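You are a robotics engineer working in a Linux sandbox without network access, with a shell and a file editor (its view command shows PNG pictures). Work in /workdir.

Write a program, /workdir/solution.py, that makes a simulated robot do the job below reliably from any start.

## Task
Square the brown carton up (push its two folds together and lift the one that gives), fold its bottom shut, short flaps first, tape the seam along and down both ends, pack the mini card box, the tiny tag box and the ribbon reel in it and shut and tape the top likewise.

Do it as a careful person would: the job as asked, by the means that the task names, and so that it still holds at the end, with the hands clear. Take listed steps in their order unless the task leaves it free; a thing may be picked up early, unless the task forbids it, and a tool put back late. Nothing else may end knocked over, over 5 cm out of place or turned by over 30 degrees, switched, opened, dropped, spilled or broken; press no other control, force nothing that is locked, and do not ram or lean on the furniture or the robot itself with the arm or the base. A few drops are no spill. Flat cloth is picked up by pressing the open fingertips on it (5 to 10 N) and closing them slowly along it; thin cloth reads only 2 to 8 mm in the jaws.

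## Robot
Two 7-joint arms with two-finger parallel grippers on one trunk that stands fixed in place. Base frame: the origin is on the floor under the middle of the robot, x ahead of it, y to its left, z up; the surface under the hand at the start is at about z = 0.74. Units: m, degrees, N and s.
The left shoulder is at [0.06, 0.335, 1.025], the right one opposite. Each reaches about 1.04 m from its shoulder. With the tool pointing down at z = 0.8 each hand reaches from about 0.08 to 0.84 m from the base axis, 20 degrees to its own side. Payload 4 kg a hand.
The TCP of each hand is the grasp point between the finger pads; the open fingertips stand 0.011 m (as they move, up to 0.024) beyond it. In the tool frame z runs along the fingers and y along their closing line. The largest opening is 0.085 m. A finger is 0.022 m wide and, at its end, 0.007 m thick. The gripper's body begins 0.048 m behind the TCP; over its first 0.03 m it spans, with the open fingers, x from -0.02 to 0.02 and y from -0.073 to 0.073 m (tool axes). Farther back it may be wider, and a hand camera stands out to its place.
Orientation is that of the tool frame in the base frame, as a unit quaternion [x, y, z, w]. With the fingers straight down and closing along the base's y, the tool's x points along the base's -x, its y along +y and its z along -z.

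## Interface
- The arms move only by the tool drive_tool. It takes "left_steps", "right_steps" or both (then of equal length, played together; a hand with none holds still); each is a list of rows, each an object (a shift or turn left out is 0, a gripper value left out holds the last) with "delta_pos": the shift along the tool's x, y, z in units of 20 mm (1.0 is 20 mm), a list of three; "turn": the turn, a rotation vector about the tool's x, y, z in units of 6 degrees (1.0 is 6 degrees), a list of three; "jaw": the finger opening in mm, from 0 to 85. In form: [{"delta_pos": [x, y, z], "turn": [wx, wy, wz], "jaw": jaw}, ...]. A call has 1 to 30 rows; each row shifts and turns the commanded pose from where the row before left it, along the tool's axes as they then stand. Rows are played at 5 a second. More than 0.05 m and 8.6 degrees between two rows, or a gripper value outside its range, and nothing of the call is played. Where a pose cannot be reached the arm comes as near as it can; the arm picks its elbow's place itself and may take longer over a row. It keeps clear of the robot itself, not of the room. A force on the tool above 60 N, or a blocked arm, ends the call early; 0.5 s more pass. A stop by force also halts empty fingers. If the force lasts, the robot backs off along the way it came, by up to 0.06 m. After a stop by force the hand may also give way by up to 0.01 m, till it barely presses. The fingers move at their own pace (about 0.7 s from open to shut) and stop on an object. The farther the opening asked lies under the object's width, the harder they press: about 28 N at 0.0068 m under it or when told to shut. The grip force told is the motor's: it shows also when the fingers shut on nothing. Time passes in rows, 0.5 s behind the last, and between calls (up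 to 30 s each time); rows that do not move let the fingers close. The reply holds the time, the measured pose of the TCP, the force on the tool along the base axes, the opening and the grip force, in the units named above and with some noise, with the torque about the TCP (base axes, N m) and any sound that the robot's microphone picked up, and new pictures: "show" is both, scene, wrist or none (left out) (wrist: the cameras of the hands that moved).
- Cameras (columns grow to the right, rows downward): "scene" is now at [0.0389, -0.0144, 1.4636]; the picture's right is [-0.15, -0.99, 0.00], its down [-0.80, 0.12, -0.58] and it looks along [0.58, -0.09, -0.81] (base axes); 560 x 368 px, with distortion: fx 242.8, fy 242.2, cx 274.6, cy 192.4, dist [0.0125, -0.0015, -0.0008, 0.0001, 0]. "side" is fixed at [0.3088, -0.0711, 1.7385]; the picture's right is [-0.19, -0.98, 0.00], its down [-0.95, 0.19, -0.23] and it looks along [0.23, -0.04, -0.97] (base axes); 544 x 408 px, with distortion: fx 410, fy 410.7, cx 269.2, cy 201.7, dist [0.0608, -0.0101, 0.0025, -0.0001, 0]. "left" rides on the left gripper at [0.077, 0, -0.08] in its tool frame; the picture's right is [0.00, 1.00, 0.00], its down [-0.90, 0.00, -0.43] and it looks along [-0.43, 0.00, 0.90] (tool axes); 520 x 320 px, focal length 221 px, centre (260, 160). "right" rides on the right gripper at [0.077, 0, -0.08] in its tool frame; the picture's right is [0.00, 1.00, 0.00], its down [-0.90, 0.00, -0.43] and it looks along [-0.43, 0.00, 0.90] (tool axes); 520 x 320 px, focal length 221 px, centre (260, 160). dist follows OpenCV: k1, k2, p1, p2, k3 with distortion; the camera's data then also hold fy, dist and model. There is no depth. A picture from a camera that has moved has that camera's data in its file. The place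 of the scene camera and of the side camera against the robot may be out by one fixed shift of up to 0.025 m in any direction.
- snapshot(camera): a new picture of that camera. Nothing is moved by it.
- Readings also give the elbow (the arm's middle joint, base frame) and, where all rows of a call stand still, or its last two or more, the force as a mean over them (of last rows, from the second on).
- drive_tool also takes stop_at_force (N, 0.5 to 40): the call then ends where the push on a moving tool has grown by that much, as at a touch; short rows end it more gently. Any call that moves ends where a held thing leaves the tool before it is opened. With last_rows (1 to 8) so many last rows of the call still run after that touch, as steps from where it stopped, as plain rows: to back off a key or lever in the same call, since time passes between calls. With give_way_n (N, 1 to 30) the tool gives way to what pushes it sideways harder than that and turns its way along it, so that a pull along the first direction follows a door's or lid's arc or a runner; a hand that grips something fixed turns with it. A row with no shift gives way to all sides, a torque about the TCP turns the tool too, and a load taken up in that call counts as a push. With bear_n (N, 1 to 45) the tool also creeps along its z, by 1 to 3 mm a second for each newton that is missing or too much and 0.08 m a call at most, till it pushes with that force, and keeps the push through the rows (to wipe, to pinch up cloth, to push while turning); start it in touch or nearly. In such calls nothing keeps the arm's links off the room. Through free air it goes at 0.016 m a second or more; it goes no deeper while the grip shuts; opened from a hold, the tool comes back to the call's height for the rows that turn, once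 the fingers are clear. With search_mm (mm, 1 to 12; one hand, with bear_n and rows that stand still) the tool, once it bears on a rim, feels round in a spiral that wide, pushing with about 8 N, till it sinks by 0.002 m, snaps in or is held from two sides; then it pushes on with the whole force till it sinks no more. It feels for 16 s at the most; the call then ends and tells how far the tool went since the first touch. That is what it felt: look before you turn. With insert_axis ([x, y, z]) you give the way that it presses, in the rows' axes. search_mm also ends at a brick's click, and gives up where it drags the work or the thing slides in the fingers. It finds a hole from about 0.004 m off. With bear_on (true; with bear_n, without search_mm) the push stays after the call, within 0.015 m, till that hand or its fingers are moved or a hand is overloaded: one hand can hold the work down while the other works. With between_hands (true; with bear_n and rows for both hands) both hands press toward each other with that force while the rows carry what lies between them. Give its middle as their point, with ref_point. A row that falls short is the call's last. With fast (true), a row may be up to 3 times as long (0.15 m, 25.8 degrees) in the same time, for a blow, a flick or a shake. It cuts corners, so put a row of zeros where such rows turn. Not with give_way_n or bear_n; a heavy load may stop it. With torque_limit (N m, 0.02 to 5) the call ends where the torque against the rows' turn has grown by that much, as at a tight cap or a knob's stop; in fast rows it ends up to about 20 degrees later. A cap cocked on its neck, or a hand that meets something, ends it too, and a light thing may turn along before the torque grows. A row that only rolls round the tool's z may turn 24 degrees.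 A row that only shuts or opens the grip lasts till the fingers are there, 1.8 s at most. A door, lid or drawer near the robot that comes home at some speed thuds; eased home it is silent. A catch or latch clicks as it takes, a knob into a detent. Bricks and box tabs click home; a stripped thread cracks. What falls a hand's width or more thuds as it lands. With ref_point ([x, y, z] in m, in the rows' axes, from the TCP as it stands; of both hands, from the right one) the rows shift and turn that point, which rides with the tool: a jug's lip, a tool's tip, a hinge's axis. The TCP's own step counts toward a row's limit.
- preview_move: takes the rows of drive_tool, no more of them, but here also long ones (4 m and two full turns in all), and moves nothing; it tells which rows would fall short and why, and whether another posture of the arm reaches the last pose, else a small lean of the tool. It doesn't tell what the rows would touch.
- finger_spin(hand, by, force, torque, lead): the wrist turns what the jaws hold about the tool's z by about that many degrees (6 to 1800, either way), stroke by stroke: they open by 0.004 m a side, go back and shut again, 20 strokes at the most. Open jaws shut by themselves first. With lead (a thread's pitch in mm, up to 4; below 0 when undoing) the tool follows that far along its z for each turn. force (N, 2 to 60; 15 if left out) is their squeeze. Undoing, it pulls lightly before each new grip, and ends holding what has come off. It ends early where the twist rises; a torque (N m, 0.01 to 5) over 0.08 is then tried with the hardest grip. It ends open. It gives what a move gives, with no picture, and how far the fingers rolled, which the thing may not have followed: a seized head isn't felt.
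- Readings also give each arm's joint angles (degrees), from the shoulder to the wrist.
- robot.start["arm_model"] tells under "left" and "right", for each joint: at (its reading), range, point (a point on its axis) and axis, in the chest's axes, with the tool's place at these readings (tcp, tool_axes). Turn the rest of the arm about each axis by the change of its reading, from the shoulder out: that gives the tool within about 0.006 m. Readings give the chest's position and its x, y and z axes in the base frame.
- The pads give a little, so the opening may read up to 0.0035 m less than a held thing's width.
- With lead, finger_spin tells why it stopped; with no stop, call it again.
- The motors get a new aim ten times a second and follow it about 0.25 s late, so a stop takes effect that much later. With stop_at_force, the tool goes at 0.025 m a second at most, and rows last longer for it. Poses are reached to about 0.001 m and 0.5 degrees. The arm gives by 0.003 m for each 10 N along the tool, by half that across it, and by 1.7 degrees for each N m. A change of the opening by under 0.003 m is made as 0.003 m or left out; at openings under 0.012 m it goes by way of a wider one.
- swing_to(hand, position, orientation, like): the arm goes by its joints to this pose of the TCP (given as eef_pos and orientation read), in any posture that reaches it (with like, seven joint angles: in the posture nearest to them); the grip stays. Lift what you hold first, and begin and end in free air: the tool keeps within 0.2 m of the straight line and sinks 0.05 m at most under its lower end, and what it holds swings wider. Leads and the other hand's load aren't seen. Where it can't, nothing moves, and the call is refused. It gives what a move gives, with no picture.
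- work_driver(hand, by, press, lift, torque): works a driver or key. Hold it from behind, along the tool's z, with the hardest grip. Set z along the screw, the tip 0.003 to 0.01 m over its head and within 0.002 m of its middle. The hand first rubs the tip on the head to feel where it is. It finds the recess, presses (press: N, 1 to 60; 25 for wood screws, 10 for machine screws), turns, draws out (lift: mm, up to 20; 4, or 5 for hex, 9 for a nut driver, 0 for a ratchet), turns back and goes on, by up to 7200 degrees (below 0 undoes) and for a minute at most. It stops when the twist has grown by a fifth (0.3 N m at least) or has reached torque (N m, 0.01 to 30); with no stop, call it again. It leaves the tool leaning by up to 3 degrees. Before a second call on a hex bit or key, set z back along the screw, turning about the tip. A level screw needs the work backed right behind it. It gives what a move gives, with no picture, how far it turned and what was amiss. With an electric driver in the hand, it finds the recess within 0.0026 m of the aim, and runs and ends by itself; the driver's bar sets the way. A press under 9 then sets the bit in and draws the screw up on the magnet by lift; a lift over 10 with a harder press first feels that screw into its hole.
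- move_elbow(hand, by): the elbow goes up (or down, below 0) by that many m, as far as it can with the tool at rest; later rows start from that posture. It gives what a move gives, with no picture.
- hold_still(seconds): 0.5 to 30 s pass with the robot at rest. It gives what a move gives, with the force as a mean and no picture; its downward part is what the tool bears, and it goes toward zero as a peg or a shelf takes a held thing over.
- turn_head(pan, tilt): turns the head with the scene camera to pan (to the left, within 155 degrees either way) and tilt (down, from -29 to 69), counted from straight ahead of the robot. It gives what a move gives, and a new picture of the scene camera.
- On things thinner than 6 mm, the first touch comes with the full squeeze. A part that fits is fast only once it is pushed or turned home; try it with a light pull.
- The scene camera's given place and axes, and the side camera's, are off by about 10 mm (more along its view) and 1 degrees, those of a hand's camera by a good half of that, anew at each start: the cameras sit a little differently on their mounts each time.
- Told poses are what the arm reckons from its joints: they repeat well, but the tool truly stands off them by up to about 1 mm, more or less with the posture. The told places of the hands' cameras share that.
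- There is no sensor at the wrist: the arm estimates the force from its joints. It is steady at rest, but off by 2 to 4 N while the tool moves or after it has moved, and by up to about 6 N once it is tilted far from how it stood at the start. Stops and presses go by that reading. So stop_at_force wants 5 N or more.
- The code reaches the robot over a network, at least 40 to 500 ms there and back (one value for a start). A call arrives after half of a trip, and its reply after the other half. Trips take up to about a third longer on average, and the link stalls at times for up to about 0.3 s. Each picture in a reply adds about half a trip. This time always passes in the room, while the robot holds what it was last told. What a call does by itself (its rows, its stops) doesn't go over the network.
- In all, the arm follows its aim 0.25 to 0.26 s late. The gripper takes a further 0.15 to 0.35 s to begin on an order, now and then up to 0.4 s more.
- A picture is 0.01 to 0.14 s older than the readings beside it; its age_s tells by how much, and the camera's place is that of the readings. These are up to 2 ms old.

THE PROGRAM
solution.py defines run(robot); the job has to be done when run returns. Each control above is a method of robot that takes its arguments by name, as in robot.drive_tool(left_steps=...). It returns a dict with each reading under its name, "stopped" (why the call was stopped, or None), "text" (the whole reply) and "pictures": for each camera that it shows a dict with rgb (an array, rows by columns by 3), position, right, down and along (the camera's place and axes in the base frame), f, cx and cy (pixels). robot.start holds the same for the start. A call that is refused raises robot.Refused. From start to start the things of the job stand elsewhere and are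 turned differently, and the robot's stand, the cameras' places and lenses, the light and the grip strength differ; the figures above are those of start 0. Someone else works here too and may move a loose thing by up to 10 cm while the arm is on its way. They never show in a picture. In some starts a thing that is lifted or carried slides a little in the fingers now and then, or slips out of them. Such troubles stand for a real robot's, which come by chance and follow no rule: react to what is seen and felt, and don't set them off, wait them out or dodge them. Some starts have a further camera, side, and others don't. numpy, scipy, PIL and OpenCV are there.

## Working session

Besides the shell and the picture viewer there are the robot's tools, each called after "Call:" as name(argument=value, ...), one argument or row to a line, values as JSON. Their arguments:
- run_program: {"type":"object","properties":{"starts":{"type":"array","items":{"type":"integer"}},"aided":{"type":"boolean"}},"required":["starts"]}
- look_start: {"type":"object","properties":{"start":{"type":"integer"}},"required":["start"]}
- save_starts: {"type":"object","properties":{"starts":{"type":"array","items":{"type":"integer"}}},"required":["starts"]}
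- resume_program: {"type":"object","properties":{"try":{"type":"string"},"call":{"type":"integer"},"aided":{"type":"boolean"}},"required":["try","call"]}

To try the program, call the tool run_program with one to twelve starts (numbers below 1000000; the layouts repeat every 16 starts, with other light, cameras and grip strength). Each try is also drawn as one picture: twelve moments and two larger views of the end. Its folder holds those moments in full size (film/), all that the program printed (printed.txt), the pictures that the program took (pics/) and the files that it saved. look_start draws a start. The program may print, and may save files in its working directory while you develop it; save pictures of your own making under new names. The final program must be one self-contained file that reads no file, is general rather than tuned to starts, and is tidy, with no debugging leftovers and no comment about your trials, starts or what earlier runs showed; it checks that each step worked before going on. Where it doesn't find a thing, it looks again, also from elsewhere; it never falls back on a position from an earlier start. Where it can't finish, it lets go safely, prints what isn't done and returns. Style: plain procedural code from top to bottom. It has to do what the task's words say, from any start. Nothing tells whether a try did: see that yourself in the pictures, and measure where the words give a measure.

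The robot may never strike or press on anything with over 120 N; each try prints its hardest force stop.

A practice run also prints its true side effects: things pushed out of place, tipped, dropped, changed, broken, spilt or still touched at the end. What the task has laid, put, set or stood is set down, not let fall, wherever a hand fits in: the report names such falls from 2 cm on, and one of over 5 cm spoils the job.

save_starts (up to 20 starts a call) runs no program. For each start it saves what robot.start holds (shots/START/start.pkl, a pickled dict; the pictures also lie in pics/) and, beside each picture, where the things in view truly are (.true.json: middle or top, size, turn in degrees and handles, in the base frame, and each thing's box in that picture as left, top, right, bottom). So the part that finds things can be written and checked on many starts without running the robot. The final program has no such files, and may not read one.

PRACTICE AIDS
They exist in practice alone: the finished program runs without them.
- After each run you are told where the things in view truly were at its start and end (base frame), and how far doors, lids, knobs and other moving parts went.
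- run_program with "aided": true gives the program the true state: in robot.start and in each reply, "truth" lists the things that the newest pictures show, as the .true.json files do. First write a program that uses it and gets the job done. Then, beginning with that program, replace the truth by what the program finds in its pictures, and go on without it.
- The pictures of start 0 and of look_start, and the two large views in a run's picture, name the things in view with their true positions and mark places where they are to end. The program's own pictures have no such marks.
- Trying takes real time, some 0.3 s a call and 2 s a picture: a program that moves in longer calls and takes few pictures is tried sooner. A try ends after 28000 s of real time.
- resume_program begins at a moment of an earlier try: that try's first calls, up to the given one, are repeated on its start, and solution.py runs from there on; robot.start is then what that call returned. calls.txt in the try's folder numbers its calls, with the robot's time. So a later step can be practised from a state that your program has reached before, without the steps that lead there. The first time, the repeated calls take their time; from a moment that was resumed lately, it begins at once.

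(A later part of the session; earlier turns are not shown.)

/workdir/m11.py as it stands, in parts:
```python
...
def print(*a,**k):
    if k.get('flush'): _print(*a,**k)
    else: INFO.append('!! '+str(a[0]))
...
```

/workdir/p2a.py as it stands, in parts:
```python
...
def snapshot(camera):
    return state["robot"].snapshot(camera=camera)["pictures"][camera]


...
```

```bash
cd /workdir && grep -n "^def \|^[A-Z_]* = " p1_move.py | head -90; sed -n '/^def reach/,/^def [a-z_]*(.*):$/p' p1_move.py | head -80; sed -n '/^def cramping/,/^def awkwardness/p' p3_job.py
```

```text
13:TABLE = 0.74
16:ITEMS = {"mini card box": (0.09, 0.055, 0.032), "tiny tag box": (0.075, 0.05, 0.028), REEL: (0.052, 0.052, 0.026)}
19:GUN_GRIP = np.array([-0.053, -0.017, -0.002])
20:GUN_ROLL = np.array([0.0353, 0.01, 0.0])
21:GUN_ROLLER = np.array([0.1415, -0.0505, 0.0])
22:GUN_BLADE = np.array([0.1305, -0.0245, 0.0])
23:GUN_DISCS = ((-0.14, -0.017, 0.016), (-0.10, -0.017, 0.02), (-0.06, -0.017, 0.02), (0.037, 0.0075, 0.058),
26:GUN_SLANT = 34  # by so much the nose hangs down in the fingers
30:GUN_RESTS = ((180, -4), (-90, 48.5), (-90, -21.6), (90, -7), (-90, 25), (-45, 0), (45, 0), (-45, 35), (-135, 35), (0, 35))
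32:ATTEMPTS = 7
33:HANDS = ("left", "right")
34:UP = np.array([0.0, 0.0, 1.0])
35:DOWN = np.diag([-1.0, 1.0, -1.0])
36:SWING_HEIGHT = 1.09
37:GRASP_LEAN = 14
38:ELBOW = {"left": -15, "right": -65}  # joint 3, as it suits the work
39:LOWEST_ELBOW = 104  # joint 2, beyond which the elbow comes near the table
41:DIRECTIONS = 12  # of the lines that are told apart in a picture
42:CELL = 0.004
43:GRID = np.dstack(np.meshgrid(np.arange(0.12, 0.92, CELL), np.arange(-1.0, 0.5, CELL), TABLE, indexing="ij"))
45:COLOURS = {"card": ((-0.6, -0.02, -0.04), (-0.13, 0.17, 0.2)),
62:def vec(*numbers):
66:def at_height(point, z):
70:def unit(v):
74:def about(axis, angle):
78:def yawed(angle):
82:def pitched(angle):
86:def heading(angle):
90:def sin(angle):
94:def cos(angle):
98:def wrapped(angle, period=360):
102:def angle_between(first, second):
106:def same_place(a, b, shift, turn, period=360):
110:def between(a, b, share):
115:def rows_needed(a, b, step, turn):
119:def in_steps(way, step, turn):
125:def shifted(pose, by):
129:def hand_axes(camera_side, lean_side=None, lean=0):
135:def tip_length(gap):
140:def touching(point, normal, axes, gap=0):
148:def load_arms(start):
159:def shoulder(hand):
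163:def forward(hand, joints):
176:def inverse(hand, pose, joints, easing=0):
200:def follow(hand, joints, way):
214:def merit(hand, joints, approach, way):
224:def postures(hand, pose):
237:def note(reply):
243:def reading(hand, name):
247:def measured(hand):
251:def aimed(hand):
255:def gap(hand):
259:def check_loads():
266:def wait(seconds):
273:def heard(sound):
277:def row(a, b):
285:def go(ways, step=0.04, turn=8.0, feel=None, loosely=False):
316:def fell_short(hand, pose):
321:def move(hand, *way, **options):
325:def move_both(pose_of, stations, **options):
330:def set_jaws(hand, opening):
334:def settle(hand):
342:def wrench(hand):
346:def push_at(hand, point, normal, unloaded):
353:def raised(hand, pose, height=SWING_HEIGHT):
362:def direct_way(hand, pose, height):
366:def best_posture(hand, way, height=SWING_HEIGHT):
378:def reach(hand, way, height=SWING_HEIGHT):
393:def first_in_reach(hand, options):
398:def swing(hand, pose, posture):
415:def park(hand):
423:def viewpoint(hand, target, distance, turn=0):
def reach(hand, way, height=SWING_HEIGHT):
    """Brings the hand from above to the way's first pose, in a posture from which it can follow the rest."""
    worth, posture = best_posture(hand, way, height)
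    if worth < 0:
        raise Trouble(f"the {hand} arm can't reach its work")
    if posture is None:
        move(hand, *direct_way(hand, way[0], height))
    else:
        if aimed(hand)[0][2] < SWING_HEIGHT - 0.01:
            move(hand, raised(hand, aimed(hand)), loosely=True)
        swing(hand, raised(hand, way[0]), posture)
        move(hand, way[0])
    settle(hand)


def first_in_reach(hand, options):
def cramping(way, box):
    """How deep the hand would at most reach into the carton's card, or into the leaflet that stands behind the work."""
    balls = np.vstack([hand_balls(*pose) for pose in way[:1] + in_steps(way, 0.04, 30)])
    centres, radii = balls[:, :3], balls[:, 3]
    gaps = [table_room(ball[:3]) - ball[3] for ball in balls if ball[0] > 0.72 and ball[1] > -0.5 and ball[2] < TABLE + 0.2]
    for (corner, ahead, _, aside), _ in carton_shape(box):
        sides = np.array([ahead - corner, aside - corner])
        nearest = corner + ((centres - corner) @ np.linalg.pinv(sides)).clip(0, 1) @ sides
        gaps.append((np.linalg.norm(centres - nearest, axis=1) - radii).min() - CARD)
    return lack(min(gaps), 0)


def squaring_place(flat):
    """The middle and yaw at which the flat carton is best squared: where it lies, if there is room."""
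    discs, middle, yaw = loose_things(), flat["centre"], wrapped(flat["yaw"] + 90) - 90

    def cost(shift, new_yaw):
        centre, along, across = middle + shift, heading(new_yaw), heading(new_yaw + 90)
        crowding = sum(lack(clearance(middle + shift * share, yaw + (new_yaw - yaw) * share ** 2,
                                      0.165, 0.114, discs), 0.002) for share in np.linspace(0.125, 1, 8)) / 4
        crowding += lack(clearance(centre - 0.182 * along, new_yaw, 0.018, 0.033, discs), 0.003)
        crowding += lack(clearance(centre + 0.19 * along, new_yaw, 0.025, 0.07, discs), 0.005)
        crowding += sum(lack(table_room(centre + x * along + y * across), room)
                        for x, y, room in ((-0.17, 0, 0.02), (0, -0.08, 0), (-0.16, 0.114, 0), (0.16, 0.114, 0.01)))
        for hand, x in (("left", -0.17), ("right", 0.16)):
            span = np.linalg.norm((centre + x * along - shoulder(hand))[:2])
            crowding += lack(span, 0.30) + lack(0.60, span)
        effort = np.linalg.norm(shift) + 0.001 * abs(new_yaw - yaw)
        best_yaw = -93 + 70 * ((centre + WIDTH / 2 * along)[1] + 0.22)
        return crowding + 0.002 * lack(13, abs(new_yaw - best_yaw)) + 0.03 * effort + 0.002 * (effort > 0)

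    options = itertools.product([vec(x, y, 0) for x in np.arange(-5, 6) * 0.02 for y in np.arange(-8, 6) * 0.015],
                                (yaw, -82, -92, -102))
    shift, new_yaw = min(options, key=lambda option: cost(*option))
    return middle + shift, new_yaw


def working_place():
    """Where the carton stands for the rest of the job, and the yaw of its seam.

    The right arm can draw the gun over it only along a line that passes just outside its shoulder.
    """
    discs, places = loose_things(), []
    for span, bearing, skew in itertools.product(np.arange(0.42, 0.485, 0.01), range(8, 34, 2), (4, 6, 8, 10, 12)):
        centre, yaw = at_height(shoulder("right"), 0) + span * heading(bearing), 180 + bearing + skew
        roll, wrist = centre - 0.18 * heading(yaw), centre - 0.15 * heading(yaw) + 0.26 * heading(yaw + 90)
        cost = lack(clearance(centre, 0, 0, 0, discs), 0.125) + lack(table_room(centre), 0.13)
        cost += lack(table_room(roll), -0.005) + lack(table_room(wrist), -0.08)
        cost += 0.1 * abs(span - 0.45) + 0.0001 * abs(bearing - 16) + 0.001 * abs(skew - 8 + 150 * (span - 0.45))
        places.append((cost, centre, yaw))
    return min(places, key=lambda place: place[0])[1:]


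# ---------------------------------------------------------------- squaring the carton

def approach(box, ways):
    """Brings the hands over their work, and makes sure that the carton still stands as it did."""
    for hand, way in ways.items():
        reach(hand, way)
    glance(box, *ways)


def slide_flat(flat, middle, yaw):
    """Slides the flat carton over the table under the fingertips of both hands."""
    start, start_yaw = flat["centre"], wrapped(flat["yaw"] + 90) - 90

    def pose(hand, share, lift):
        along = heading(start_yaw + (yaw - start_yaw) * share ** 2)
        outward, top = (along, 0.0117) if hand == "right" else (-along, 0.0085)
        point = at_height(start + (middle - start) * share + 0.115 * outward, TABLE + top + lift)
        ahead = at_height(point - shoulder(hand), 0)
        return touching(point, UP, hand_axes(-along, unit(ahead), np.clip(130 * (0.40 - np.linalg.norm(ahead)), 0, 18)))

    approach(flat, {hand: [pose(hand, 0, 0.06), pose(hand, 0, 0), pose(hand, 1, 0)] for hand in HANDS})
    move_both(pose, [(0, 0.01)], step=0.02)
    move_both(pose, [(0, -0.005)], step=0.004)
    move_both(pose, [(share, -0.005) for share in np.linspace(0.1, 1, 10)], step=0.008, turn=4)
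    move_both(pose, [(1, 0.05)], step=0.02)
    return {**flat, "centre": middle, "yaw": yaw}


def square_up(flat):
    """Pushes the two folds together, lifts the right one and bends the walls past square, so that they stay."""
    along, across, opened = heading(flat["yaw"]), heading(flat["yaw"] + 90), flat["angle"]
    left_fold = at_height(flat["centre"], TABLE) - along * (LENGTH + WIDTH * cos(opened)) / 2

    def fingers(hand, x, z, lean):
        outward = 1 if hand == "right" else -1
        axes = about(across, outward * lean) @ yawed(flat["yaw"]) @ DOWN
        edge = left_fold + x * along + z * UP
        return edge - axes[:, 2] * tip_length(50) - outward * 0.011 * axes[:, 0], axes, 50

    def slide(angle):
        return WIDTH * max(0, cos(opened) - cos(min(angle, 90))) if angle > 16 else 0

    def stop(angle, lean, back=0.0, lift=0.0):
        x = 0.0015 + slide(angle) - 0.003 * sin(angle) * (angle > 16) * (1 if angle < 60 else 0.7)
        return fingers("left", x - back, 0.0012 + 0.022 * sin(lean) + lift, lean)

    def arc(angle, press, lift=0.0):
        radius = WIDTH - press
        return fingers("right", slide(angle) + LENGTH + radius * cos(angle), CARD + radius * sin(angle) + lift, 8)

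    first = max(opened, 2)
    approach(flat, {"left": [stop(0, 6, 0.011, 0.06), stop(0, 6), stop(90, 22)],
                    "right": [arc(first, -0.015, 0.06), arc(first, 0), arc(90, 0), arc(137, 0)]})
    if go({"left": [stop(0, 6, 0.011, 0.01)], "right": [arc(first, -0.015, 0.01)]}, step=0.008, feel=10):
        raise Trouble("something lies beside a fold")
    go({"left": [stop(0, 6, 0.007), stop(0, 6)], "right": [arc(first, -0.010), arc(first, 0.004)]}, step=0.004)
    for angle, press in ((4, 0.008), (8, 0.012), (12, 0.015), (16, 0.015)):
        if angle > opened:
            move("right", arc(angle, press), step=0.005)
    for angle, lean, press in ((22, 6, 0.011), (30, 6, 0.010), (45, 6, 0.008), (60, 10, 0.007), (70, 16, 0.006),
                               (80, 20, 0.006), (90, 22, 0.006)):
        if angle > opened:
            go({"left": [stop(angle, lean)], "right": [arc(angle, press)]}, step=0.008, turn=5)
    move("left", stop(90, 22, 0.03), stop(90, 20, 0.06, 0.1), stop(90, 20, 0.18, 0.22))
    for angle, press in ((100, 0.004), (110, 0.002), (120, -0.001), (130, -0.002), (137, -0.002)):
        move("right", arc(angle, press), step=0.008)
    wait(100)
    move("right", arc(120, -0.001), arc(110, 0.002), arc(100, 0.003), arc(88, 0.002), step=0.008)
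    move("right", arc(88, -0.02), step=0.004)
    move("right", arc(88, -0.02, 0.08))
    return {"stand": "lying", "centre": at_height(left_fold + along * (slide(90) + LENGTH / 2), 0),
            "yaw": flat["yaw"], "angle": 87}


def square(flat):
    """Squares the flat carton up, where there is room for that."""
    middle, yaw = squaring_place(flat)
    goal = {"centre": middle, "yaw": yaw}
    if flat["angle"] < 10 and not same_place(flat, goal, 0.005, 3):
        flat = find_box(slide_flat(flat, middle, yaw))
        if not same_place(flat, goal, 0.025, 8):
            raise Trouble("the flat carton didn't slide along")
    return square_up(flat)


# ---------------------------------------------------------------- moving the squared carton

def carry(box, start, end, half, rolls, tilts):
    """Squeezes the carton between the shut fingertips of both hands, rolls it about that line and sets it down.

    start and end are the point midway between the fingertips and the yaw of the line from left to right.
    Of the rolls, and of the tilts by which the fingers point down, those that suit the arms are taken.
    """
    def tip(hand, first, tilt, roll, point, yaw, rolled, tilted, out):
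        inward, angle = heading(yaw) * (1 if hand == "left" else -1), first + rolled * roll
        level = about(heading(yaw), angle) @ np.column_stack([UP, np.cross(inward, UP), inward])
        edge = (0.011 * abs(cos(angle)) + 0.007 * abs(sin(angle))) * UP
        tilting = about(np.cross(UP, inward), tilted * tilt)
        return point - inward * (half + out) + edge - tilting @ (edge + 0.024 * inward), tilting @ level, 0

    def aloft(free, free_yaw):
        stations = [(source + 0.02 * UP, yaw, 0, 1), (target + 0.02 * UP, new_yaw, 1, 1)] if rolls == (0,) else [
            (at_height(source, free[2]), yaw, 0, 1),
            *[(free, free_yaw, rolled, tilted) for rolled, tilted in ((0, 1), (0, 0), (0.5, 0), (1, 0), (1, 1))],
            (at_height(target, free[2]), new_yaw, 1, 1)]
        return [(*station, squeeze) for station in stations]

    def plan(hand, roll):
        return max((best_posture(hand, [tip(hand, *hold, roll, *station) for station in whole])[0], hold)
                   for hold in itertools.product((90, -90), tilts))

    def pose(hand, *station):
        return tip(hand, *plans[roll][hand][1], roll, *station)

    (source, yaw), (target, new_yaw), squeeze = start, end, -0.005
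    down, away = (target - 0.002 * UP, new_yaw, 1, 1), (target + 0.15 * UP, new_yaw, 1, 1, 0.04)
    for x, y, z, share in ((0.47, -0.16, 0.19, 0.5), (0.47, -0.16, 0.26, 0.5), (0.47, -0.2, 0.26, 0.8), (0.52, -0.16, 0.26, 0.4)):
        carried = aloft(vec(x, y, TABLE + z), new_yaw + wrapped(-88 - new_yaw) * share)
        whole = [(source + 0.13 * UP, yaw, 0, 1, 0.04), (source, yaw, 0, 1, 0.025), (source, yaw, 0, 1, squeeze), *carried,
                 (*down, squeeze), (*down, 0.03), away]
        plans = {roll: {hand: plan(hand, roll) for hand in HANDS} for roll in rolls}
        roll = max(rolls, key=lambda roll: min(plans[roll].values()))
        if min(plans[roll].values())[0] >= 0:
            break
    approach(box, {hand: [pose(hand, *station) for station in whole] for hand in HANDS})
    move_both(pose, whole[1:2], step=0.025)
    move_both(pose, whole[2:3], step=0.004)
    try:
        move_both(pose, carried + [(target + 0.008 * UP, new_yaw, 1, 1, squeeze)], step=0.012, turn=5.5)
    except Trouble:
        go({hand: [(at_height(aimed(hand)[0], TABLE + 0.08), aimed(hand)[1])] for hand in HANDS}, step=0.008, feel=8, loosely=True)
        raise
    move_both(pose, [(*down, squeeze), (*down, 0.012)], step=0.003)
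    move_both(pose, whole[-2:])


def stand_up(box):
    """Stands the lying tube on its top flaps, where it has room to be turned."""
    place, _ = state["place"] = working_place()
    carry(box, (at_height(box["centre"], TABLE + 0.071), box["yaw"]), (at_height(place, TABLE + FLAP + HEIGHT / 2), -85),
          LENGTH / 2 + CARD, (-90,), (40,))
    return {"stand": "inverted", "centre": place, "yaw": 275, "angle": box["angle"], "flaps": (0, 0, 0, 0)}


def turn_lengthwise(box):
    """Turns the standing tube by a long flap till its seam runs toward the robot."""
    place, travel = state["place"]
    centre, yaw = box["centre"], travel + wrapped(box["yaw"] - travel - 30, 180) + 30

    def pose(middle, now, z, opening):
        flap = middle + (WIDTH + CARD) / 2 * heading(now + 90)
< truncated lines 293-459 >
... start = touching(top, UP, hand_axes(heading(azimuth), heading(azimuth), lean), 20)
        end = shifted(start, place - thing["centre"])
        return [shifted(start, -0.07 * start[1][:, 2]), start, end, shifted(end, 0.07 * UP)]

    ways = [(lean, way(azimuth, lean)) for azimuth in range(0, 360, 30) for lean in (-40, -22, 0, 22)]
    best = first_in_reach(hand, [(cramping(way, box) + 0.0001 * abs(lean), way) for lean, way in ways])
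    if not best:
        raise Trouble(f"the {thing['name']} lies out of reach")
    _, start, end, away = best[1]
    reach(hand, best[1])
    move(hand, start, shifted(start, -0.015 * UP), step=0.006, feel=7)
    pressed = (aimed(hand)[0][2] - start[0][2] - 0.003) * UP
    move(hand, shifted(start, pressed), shifted(end, pressed), step=0.008)
    move(hand, away, step=0.015)
    thing["centre"] = place


# ---------------------------------------------------------------- taping

def gun_axes(travel, tilt):
    """The gun upright on the line of travel: nose down at tilt 0, and ahead of the handle above 0."""
    along = heading(travel)
    nose, roll_side = along * sin(tilt) - UP * cos(tilt), -along * cos(tilt) - UP * sin(tilt)
    return np.column_stack([nose, roll_side, np.cross(nose, roll_side)])


def gun_grasp(gun):
    position, axes = thing_pose(gun)
    return position + axes @ GUN_GRIP, axes @ yawed(180) @ DOWN


def gun_rest(gun, slant=33):
    """Where the gun hangs between table and carton, low over its own place, with the fingers slanting down to it."""
    place = np.clip(gun["centre"][:2], (0.42, -0.48), (0.51, -0.44))
    return at_height(place, TABLE + 0.32 - 0.0009 * slant), gun_axes(185, 0) @ pitched(-slant) @ yawed(180) @ DOWN


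def gun_passage(box):
    """Where the gun passes between its rest and the carton's top."""
    return vec(0.43, -0.44, rim_height(box) + 0.225), gun_rest(state["gun home"])[1]


def gun_rising(gun):
    """The way along which the gun turns in the fingers, by its weight, while its nose stays on the table."""
    grasp = gun_grasp(gun)
    return [shifted(grasp, 0.203 * (sin(slant) * UP + (1 - cos(slant)) * grasp[1][:, 0])) for slant in (11, 22, GUN_SLANT)]


def gun_leaving(gun):
    """The way on from there to the rest; it leaves room under the nose for a gun that slides in the fingers."""
    return [shifted(gun_rising(gun)[-1], 0.16 * UP), shifted(gun_rest(gun, 80), vec(0, 0.08, 0.08)), gun_rest(gun)]


def gun_way(gun):
    grasp = (*gun_grasp(gun), 50)
    return [shifted(grasp, 0.07 * UP), grasp, *gun_rising(gun), *gun_leaving(gun)]


def handy(gun, box):
    """Whether the gun lies so that it can be taken for taping."""
    way = gun_way(gun)
    return (lies_flat(gun) and abs(wrapped(gun["yaw"])) < 50 and cramping(way[:5], box) == 0
            and off_carton(box, footprint(gun)) > 0.01 and best_posture("right", way)[0] > 2)


def slid(gun, goal, share):
    """The gun on its way over the table to a goal; at first it hardly turns."""
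    return {**gun, "centre": goal["centre"] + (gun["centre"] - goal["centre"]) * (1 - share) ** 2,
            "yaw": gun["yaw"] + (goal["yaw"] - gun["yaw"]) * share ** 2}


def sliding_goal(gun, box, turn):
    """The best place near its own to which the gun can be slid while it turns by an angle: its cost, and the gun there."""
    home = state.get("gun home", gun)

    def cost(goal):
        total = 0.15 * np.linalg.norm(goal["centre"] - home["centre"]) + lack(goal["centre"][0], 0.48) / 3
        for share in np.linspace(0.125, 1, 8):
            discs = footprint(slid(gun, goal, share))
            total += lack(off_carton(box, discs), 0.08 if share == 1 else 0.015)
            total += sum(lack(table_room(vec(x, y, 0)), radius - 0.03) for x, y, radius in discs) / 3
        return total + 0.0006 * lack(0, abs(wrapped(goal["yaw"] - np.clip(wrapped(home["yaw"]), -25, 25)))) + 0.0001 * abs(turn)

    places = [home["centre"]] + [vec(x, y, 0) for x in np.arange(0.44, 0.65, 0.05) for y in np.arange(-0.56, -0.35, 0.05)]
    return min(((cost(goal), goal) for goal in ({**gun, "centre": place, "yaw": gun["yaw"] + turn} for place in places)),
               key=lambda option: option[0])


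def turn_gun(gun, box):
    """Slides a fallen gun by its handle to a roomy place; tells whether there was room and reach for that.

    If it is on edge, it is then tipped so that it comes to lie hub up; if it lies hub down, it is stood on edge.
    """
    (position, axes), roll = thing_pose(gun), gun["rest"][0]
    on_edge = abs(sin(roll)) > 0.7
    last_rest = vec(45 * np.sign(sin(roll)), gun["rest"][1] / 2) if on_edge else vec(0, 0) if cos(roll) > 0 else vec(-90, 48.5)
    tipping, width = wrapped(last_rest - gun["rest"]), 1000 * (HANDLE_THICKNESS if on_edge else HANDLE_WIDTH)

    def off_table(point, tool, *opening):
        return at_height(point, max(point[2], TABLE + 0.031 + 0.03 * abs(tool[2, 1]))), tool, *opening

    def grasp(x, sign, lean):
        line = sign * axes[:, 2 if on_edge else 1]
        side = unit(np.cross(UP, line))
        fingers = np.cross(side, line) * cos(lean) + side * np.sign(side @ axes[:, 0]) * sin(lean)
        return off_table(position + axes @ (x, GUN_GRIP[1], 0), np.column_stack([np.cross(line, fingers), line, fingers]), width + 20)

    def way(goal, start):
        stations = [thing_pose(slid(gun, goal, share)) for share in np.linspace(0, 1, 13)]
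        stations += [thing_pose({**goal, "rest": gun["rest"] + tipping * share}) for share in np.linspace(0.2, 1, 5)]
        carried = [off_table(there + turned @ axes.T @ (start[0] - position) + 0.003 * UP, turned @ axes.T @ start[1])
                   for there, turned in stations]
        return [shifted(start, -0.07 * start[1][:, 2]), start, *carried, shifted(carried[-1], -0.08 * carried[-1][1][:, 2])]

    places = (-0.11,) if on_edge and gun["rest"][1] > 35 else (-0.075, -0.11, -0.13)
    grasps = [grasp(*hold) for hold in itertools.product(places, (1, -1), (5, 28))]
    grasps = [start for start in grasps if cramping([start, shifted(start, -0.07 * start[1][:, 2])], box) < 0.003]
    straight = wrapped(np.clip(wrapped(state.get("gun home", gun)["yaw"]), -25, 25) - gun["yaw"])
    goals = [sliding_goal(gun, box, turn) for turn in straight + np.arange(-360, 361, 30) if abs(turn) < 230 and grasps]
    ways = [(cost, way(goal, start), goal) for cost, goal in goals for start in grasps]
    best = first_in_reach("right", [(cost + 3 * cramping(way, box), way, goal) for cost, way, goal in ways])
    if best:
        _, (_, start, *carried, away), state["things"][GUN] = best
        reach("right", best[1])
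        grip("right", GUN, start, width, width, leeway=12)
        try:
            move("right", *carried, step=0.012, turn=5)
        finally:
            let_go("right", start[2])
        move("right", away, step=0.01)
    return bool(best)


def handy_gun(box):
    """Finds the gun, and sets it right where it can't be taken as it lies."""
    for _ in range(6):
        gun = find_thing(GUN)
        if handy(gun, box):
            return gun
        if not turn_gun(gun, box):
            drag("right", gun, sliding_goal(gun, box, 0)[1]["centre"], box)
    raise Trouble("the tape gun doesn't come to lie as it should")


def take_gun(gun):
    """Takes the gun by its handle and lets it sink to a slant in the fingers, where they hold it best against twist."""
    way = gun_way(gun)
    reach("right", way)
    look_again(gun, "right")
    grip("right", GUN, way[1], 1000 * HANDLE_WIDTH, 3)
    state.setdefault("gun home", gun)
    move("right", *gun_rising(gun), step=0.008)
    set_jaws("right", 0)
    wait(0.5)
    move("right", *gun_leaving(gun), step=0.03, turn=6)


def put_gun_back():
    """Lays the gun down where it was taken from; the place is kept in mind till the gun is seen to lie there."""
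    home = state["gun home"]
    rising, grasp = gun_rising(home), gun_grasp(home)
    move("right", *gun_leaving(home)[::-1], step=0.03, turn=6)
    if move("right", rising[-1], step=0.008, feel=10):  # It has slid and stands too steeply on its nose to sink over.
        rising = [shifted(pose, -0.08 * grasp[1][:, 0]) for pose in (*rising, between(aimed("right"), rising[-1], 0.4))]
    move("right", *rising[::-1], shifted(grasp, 0.002 * UP), step=0.008)
    let_go("right", 50)
    move("right", shifted(grasp, 0.12 * UP))
    state["things"][GUN] = home
    check_home(find_thing(GUN))


def lift_gun_off(box):
    """Where the gun is at work on the carton: takes it straight up and over to its own side, which tears the tape off."""
    position, axes = aimed("right")
    roller = axes @ DOWN @ yawed(180) @ pitched(GUN_SLANT) @ (GUN_ROLLER - GUN_GRIP)
    if position[1] > -0.38:
        move("right", (at_height(position, rim_height(box) + 0.055 - roller[2]), axes), step=0.01, loosely=True)
        move("right", gun_passage(box), step=0.025, turn=6, loosely=True)


def check_home(gun):
    if lies_flat(gun) and same_place(gun, state["gun home"], 0.03, 15):
        del state["gun home"]


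def return_gun(box):
    gun = handy_gun(box)
    check_home(gun)
    if "gun home" in state:
        take_gun(gun)
        put_gun_back()
    return box


def lay_tape(box, held):
    """Rolls the tape up the far end, along the seam and down the near end, and cuts it there.

    x runs along the seam from its middle toward the robot, z up from the rim; both tell the roller's axle.
    """
    def gun_pose(x, z, tilt):
        rim, along, _ = box_frame(box)
        axes = gun_axes(box["yaw"], tilt)
        return rim + x * along + (z + 0.0025) * UP + axes @ (held["grip"] - GUN_ROLLER), axes @ held["tool"]

    def press(end, z, tilt, depth, force, stiffness):
        """Presses the roller from free air on the near (1) or far (-1) end, and returns the x that gives the force."""
        rim, along, _ = box_frame(box)
        settle("right")
        unloaded = wrench("right")
        for attempt in range(3):
            move("right", gun_pose(end * (off_wall - depth), z, tilt), step=0.004)
            felt = push_at("right", rim + end * off_wall * along + z * UP, end * along, unloaded)
            if abs(felt - force) < 0.15 * force or attempt == 2:
                return end * (off_wall - depth)
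            depth += np.clip(0.7 * (force - felt) / stiffness, -0.003, 0.004)

    def hold(z):
        rim, along, _ = box_frame(box)
        back = heading(box["yaw"] - 35)
        return touching(rim + 0.07 * along + (CARD + z) * UP, UP, hand_axes(-back, back, 24), 56)

    def pin(z, aside):
        rim, along, across = box_frame(box)
        return touching(rim - 0.062 * along - aside * across + (CARD + z) * UP, UP, hand_axes(-along, -across, 45))

    def check_held():
        if measured("left")[0][2] < aimed("left")[0][2] + 0.004:
            raise Trouble("the left hand doesn't hold the carton down")

    wall = LENGTH / 2 + CARD
    off_wall, top = wall + ROLLER_RADIUS, ROLLER_RADIUS - 0.005
    across, rest = box_frame(box)[2], gun_rest(state["gun home"])
    beside = shifted(hold(0.06), -0.15 * across)
    approach(box, {"left": [hold(0.09), hold(0), beside, pin(0.05, 0.1), pin(0, 0)]})
    move("left", hold(0.05), hold(-0.011), step=0.008)
    box = glance({**box, "flaps": (90, 90, 90, 90)}, "left")

    move("right", gun_passage(box), gun_pose(-0.11, 0.06, -18), gun_pose(-0.124, 0.03, -12), step=0.025)
    for force in (5.8, 6.8, 7.8):
        held = gun_in_hand() or held
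        move("right", gun_pose(-0.122, -FAR_TAB, 2), step=0.025)
        check_held()
        far = press(-1, -FAR_TAB, 2, 0.003 * force + 0.0006, force, 300)
        move("right", gun_pose(far, -0.012, -5), step=0.004, turn=3)
        if heard("rip"):
            break
        move("right", gun_pose(-0.124, -0.012, -5), gun_pose(-0.124, 0.03, -12), step=0.012)
    else:
        raise Trouble("the tape doesn't stick on the far end")
    move("right", gun_pose(far, -0.005, -6), gun_pose(far, 0.015, -9), gun_pose(0.008 - wall, top, -10), step=0.004, turn=3)
    move("right", gun_pose(0, top, 0), step=0.008)

    move("left", hold(0.03), beside, pin(0.05, 0.1), pin(0.015, 0.053), step=0.03, turn=6)
    move("left", pin(-0.012, 0.053), step=0.006)
    check_held()
    move("right", gun_pose(0, top, 0), gun_pose(wall - 0.002, top, 0), step=0.008)
    move("left", pin(0.01, 0.053), pin(0.01, 0), pin(-0.014, 0), step=0.008)
    check_held()

    move("right", gun_pose(wall + 0.004, 0.012, 0), gun_pose(wall + 0.012, 0.014, -20), gun_pose(wall + 0.016, 0.012, -57),
         step=0.008, turn=5)
    held = gun_in_hand() or held
    move("right", gun_pose(off_wall + 0.007, -0.004, -57), step=0.006)
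    near = press(1, -0.004, -57, 0.011, 6.5, 580)
    move("right", gun_pose(near, -NEAR_TAB, -57), step=0.004)
    for z, tilt in itertools.product((-NEAR_TAB, 0.012 - NEAR_TAB), (-48, -40, -33)):
        blade = gun_axes(box["yaw"], tilt) @ (GUN_ROLLER - GUN_BLADE) @ heading(box["yaw"])
        move("right", gun_pose(near + 0.002 + max(0, blade - ROLLER_RADIUS), z, tilt), step=0.006, turn=3)
        if heard("snap"):
            break
    else:
        print("The blade wasn't heard to cut the tape.")
    move("right", gun_pose(0.145, z, max(tilt, -40)), step=0.006)
    move("right", shifted(gun_pose(0.145, -0.04, -33), 0.12 * across), rest, step=0.025, turn=6)
    move("left", pin(0.03, 0), pin(0.10, 0.10))
    return box


def tape_seam(box):
    gun = handy_gun(box)
    box = kept_in_place(box)
    take_gun(gun)
    held = gun_in_hand()
    if not held or abs(held["slant"] - GUN_SLANT) > 14 or abs(held["grip"][0] - GUN_GRIP[0] + 0.007) > 0.018:
        raise Trouble("the gun has shifted in the fingers")
    box = state["box"] = lay_tape(box, held)
    put_gun_back()
    return box


# ---------------------------------------------------------------- packing

def grasp_height(name):
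    return max(ITEMS[name][2] - 0.002, 0.027)


def grasp_for(item, box):
    """The best grasp of a thing across its width, or None where the arm can't take it as it lies."""
    name = item["name"]

    def grasp(azimuth):
        axes = hand_axes(heading(azimuth), -heading(azimuth), GRASP_LEAN)
        return at_height(item["centre"], TABLE + grasp_height(name)) - 0.004 * heading(azimuth), axes, 1000 * ITEMS[name][1] + 24

    def worth(azimuth):
        pose = grasp(azimuth)
        for_fingers = clearance(pose[0], azimuth, 0.012, pose[2] / 2000 + 0.008, loose_things(but=name))
        comfort = best_posture("left", [shifted(pose, 0.06 * UP), pose])[0]
        cramped = cramping([shifted(pose, 0.2 * UP), pose], box)
        return min(comfort, 24) - 100 * (comfort < 2 or cramped > 0.004) - 2000 * (lack(for_fingers, 0.005) + cramped)

    turns = range(0, 360, 45) if name == REEL else (0, 180)
    best, azimuth = max((worth(item["yaw"] + turn), item["yaw"] + turn) for turn in turns)
    return grasp(azimuth) if best > -50 else None


def awkwardness(item, place, box):
```

```bash
cd /workdir && cat > solution.py <<'E'
def run(robot):
    s = robot.start
    for k, v in s.items():
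        if k.startswith(("left", "stopped", "time")): print(k, v)
    print(s.get("text", "")[:900])
    for camera in ("scene", "left", "right", "side"):
        try: robot.snapshot(camera=camera)
        except robot.Refused as e: print(e)
E
```

```text
(no output)
```

Call:
resume_program(
  try="064_start518",
  call=328,
)

```text
start 518: the program ran to its end; ended at 1072 s after 4 calls; force stops 0; side effects: none; picture: runs/065_start518/film.png
truly, at the start (base frame, m): mini card box middle [0.501, 0.018, 0.756], turned 145.0 degrees; brown carton inside top [0.485, -0.21, 0.811], turned -106.0 degrees; tiny tag box middle [0.38, -0.046, 0.754], turned 50.0 degrees; ribbon reel middle [0.638, -0.084, 0.753], turned 81.0 degrees; brown carton back bottom flap middle [0.409, -0.329, 0.75], turned to 0.0 degrees (shut 90.0, open 0.0); brown carton back wall middle [0.486, -0.35, 0.75], turned to 178.0 degrees (shut 90.0, open 0.0); brown carton back top flap middle [0.563, -0.372, 0.75], turned to 0.0 degrees (shut 90.0, open 0.0); brown carton front bottom flap middle [0.446, -0.199, 0.742], turned to 0.0 degrees (shut 90.0, open 0.0); brown carton left bottom flap middle [0.457, -0.173, 0.748], turned to 0.0 degrees (shut 90.0, open 0.0); brown carton left wall middle [0.531, -0.194, 0.748], turned to 2.0 degrees (shut 90.0, open 0.0); brown carton front top flap middle [0.6, -0.243, 0.742], turned to 0.0 degrees (shut 90.0, open 0.0); brown carton left top flap middle [0.604, -0.215, 0.748], turned to 0.0 degrees (shut 90.0, open 0.0); red tape gun middle [0.612, -0.534, 0.769], turned -2.0 degrees
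truly, at the end (base frame, m): brown carton middle [0.473, -0.147, 0.787], turned 19.0 degrees; mini card box middle [0.563, -0.197, 0.763], turned 110.0 degrees; brown carton inside top [0.496, -0.212, 0.748], turned 19.0 degrees; tiny tag box middle [0.434, -0.242, 0.761], turned 110.0 degrees; ribbon reel middle [0.638, -0.084, 0.753], turned 81.0 degrees; brown carton right top flap middle [0.59, -0.179, 0.864], turned to -2.9 degrees (shut 90.0, open 0.0); brown carton right wall middle [0.588, -0.18, 0.787], turned to 89.1 degrees (shut 90.0, open 0.0); brown carton right bottom flap middle [0.556, -0.192, 0.746], turned to 89.9 degrees (shut 90.0, open 0.0); brown carton front top flap middle [0.469, -0.135, 0.865], turned to -22.3 degrees (shut 90.0, open 0.0); brown carton front bottom flap middle [0.485, -0.179, 0.742], turned to 90.3 degrees (shut 90.0, open 0.0); brown carton back top flap middle [0.526, -0.291, 0.864], turned to -26.1 degrees (shut 90.0, open 0.0); brown carton back bottom flap middle [0.51, -0.245, 0.742], turned to 90.0 degrees (shut 90.0, open 0.0); brown carton back wall middle [0.521, -0.277, 0.787], turned to 90.9 degrees (shut 90.0, open 0.0); carton leaflet middle [0.868, -0.227, 0.873], turned -80.0 degrees; brown carton left bottom flap middle [0.438, -0.232, 0.746], turned to 89.9 degrees (shut 90.0, open 0.0); brown carton left top flap middle [0.406, -0.244, 0.864], turned to -0.0 degrees (shut 90.0, open 0.0)
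truly, parts that move: brown carton back bottom flap turns from 90 (shut) to 0 (open) degrees: 0 at the start, -1.1 to 90.4 on the way, 90 at the end; brown carton back wall turns from 90 (shut) to 0 (open) degrees: 178 at the start, 45 to 178 on the way, 90.9 at the end; brown carton back top flap turns from 90 (shut) to 0 (open) degrees: 0 at the start, -51.2 to 3.8 on the way, -26.1 at the end; brown carton front bottom flap turns from 90 (shut) to 0 (open) degrees: 0 at the start, -1.5 to 90.4 on the way, 90.3 at the end; brown carton left bottom flap turns from 90 (shut) to 0 (open) degrees: 0 at the start, 0 to 141.2 on the way, 89.9 at the end; brown carton left wall turns from 90 (shut) to 0 (open) degrees: 2 at the start, 2 to 135 on the way, 89.1 at the end; brown carton front top flap turns from 90 (shut) to 0 (open) degrees: 0 at the start, -44.8 to 3 on the way, -22.3 at the end; brown carton left top flap turns from 90 (shut) to 0 (open) degrees: 0 at the start, 0 to 0 on the way, -0 at the end
stopped stopped in row 15 (left hand): the arm was blocked (hand on something outside); the commanded pose is now the measured one
time 1070.9
left_eef_pos [0.6503, -0.0809, 0.8594]
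left_orientation [0.915, -0.377, 0.116, 0.085]
left_force [-0.7, -1.4, 1.9]
left_ft_torque [0.06, 0.03, 0.07]
left_finger_gap 0.076
left_gripper_force 0.0
left_joint angles [29.3, 55.4, -5.4, 55.0, -3.6, 55.0, 14.6]
left_elbow [0.3641, 0.1652, 1.264]
left joints allow a turn about the tool's z of [180.0, -210.0]
stopped in row 15 (left hand) the arm was blocked (hand on something outside); the commanded pose is now the measured one
time: 1070.9
left_eef_pos: [0.6503, -0.0809, 0.8594]
left_orientation: [0.915, -0.377, 0.116, 0.085]
left_force: [-0.7, -1.4, 1.9]
left_ft_torque: [0.06, 0.03, 0.07]
left_finger_gap: 0.076
left_gripper_force: 0.0
left_joint angles: [29.3, 55.4, -5.4, 55.0, -3.6, 55.0, 14.6]
left_elbow: [0.3641, 0.1652, 1.264]
right_eef_pos: [0.36, -0.5999, 1.09]
right_orientation: [1.0, 0.001, 0.001, -0.002]
right_force: [-0.6, 0.9, -2.2]
right_ft_torque: [-0.24, 0.11, 0.16]
right_finger_gap: 0.0
right_gripper_force: 13.3
right_joint angles: [-85.3, 23.6, -65.1, 82.6, 21.1, 87.1, 21.2]
right_elbow: [0.0639, -0.494, 1.4129]
left joints allow a turn about the tool's z of: [180.0, -210.0]
chest position: [-0.0002, -0.0002, 1.0249]
chest axes: [[1.0, 0.0, 0.0002], [0.0, 1.0, -0.0001], [-0.0002, 0.0001, 1.0]]
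head pan, tilt: [-11.9, 54.1]
stops so far: 1
stopped in row 15 (left hand): the arm was blocked (han
```

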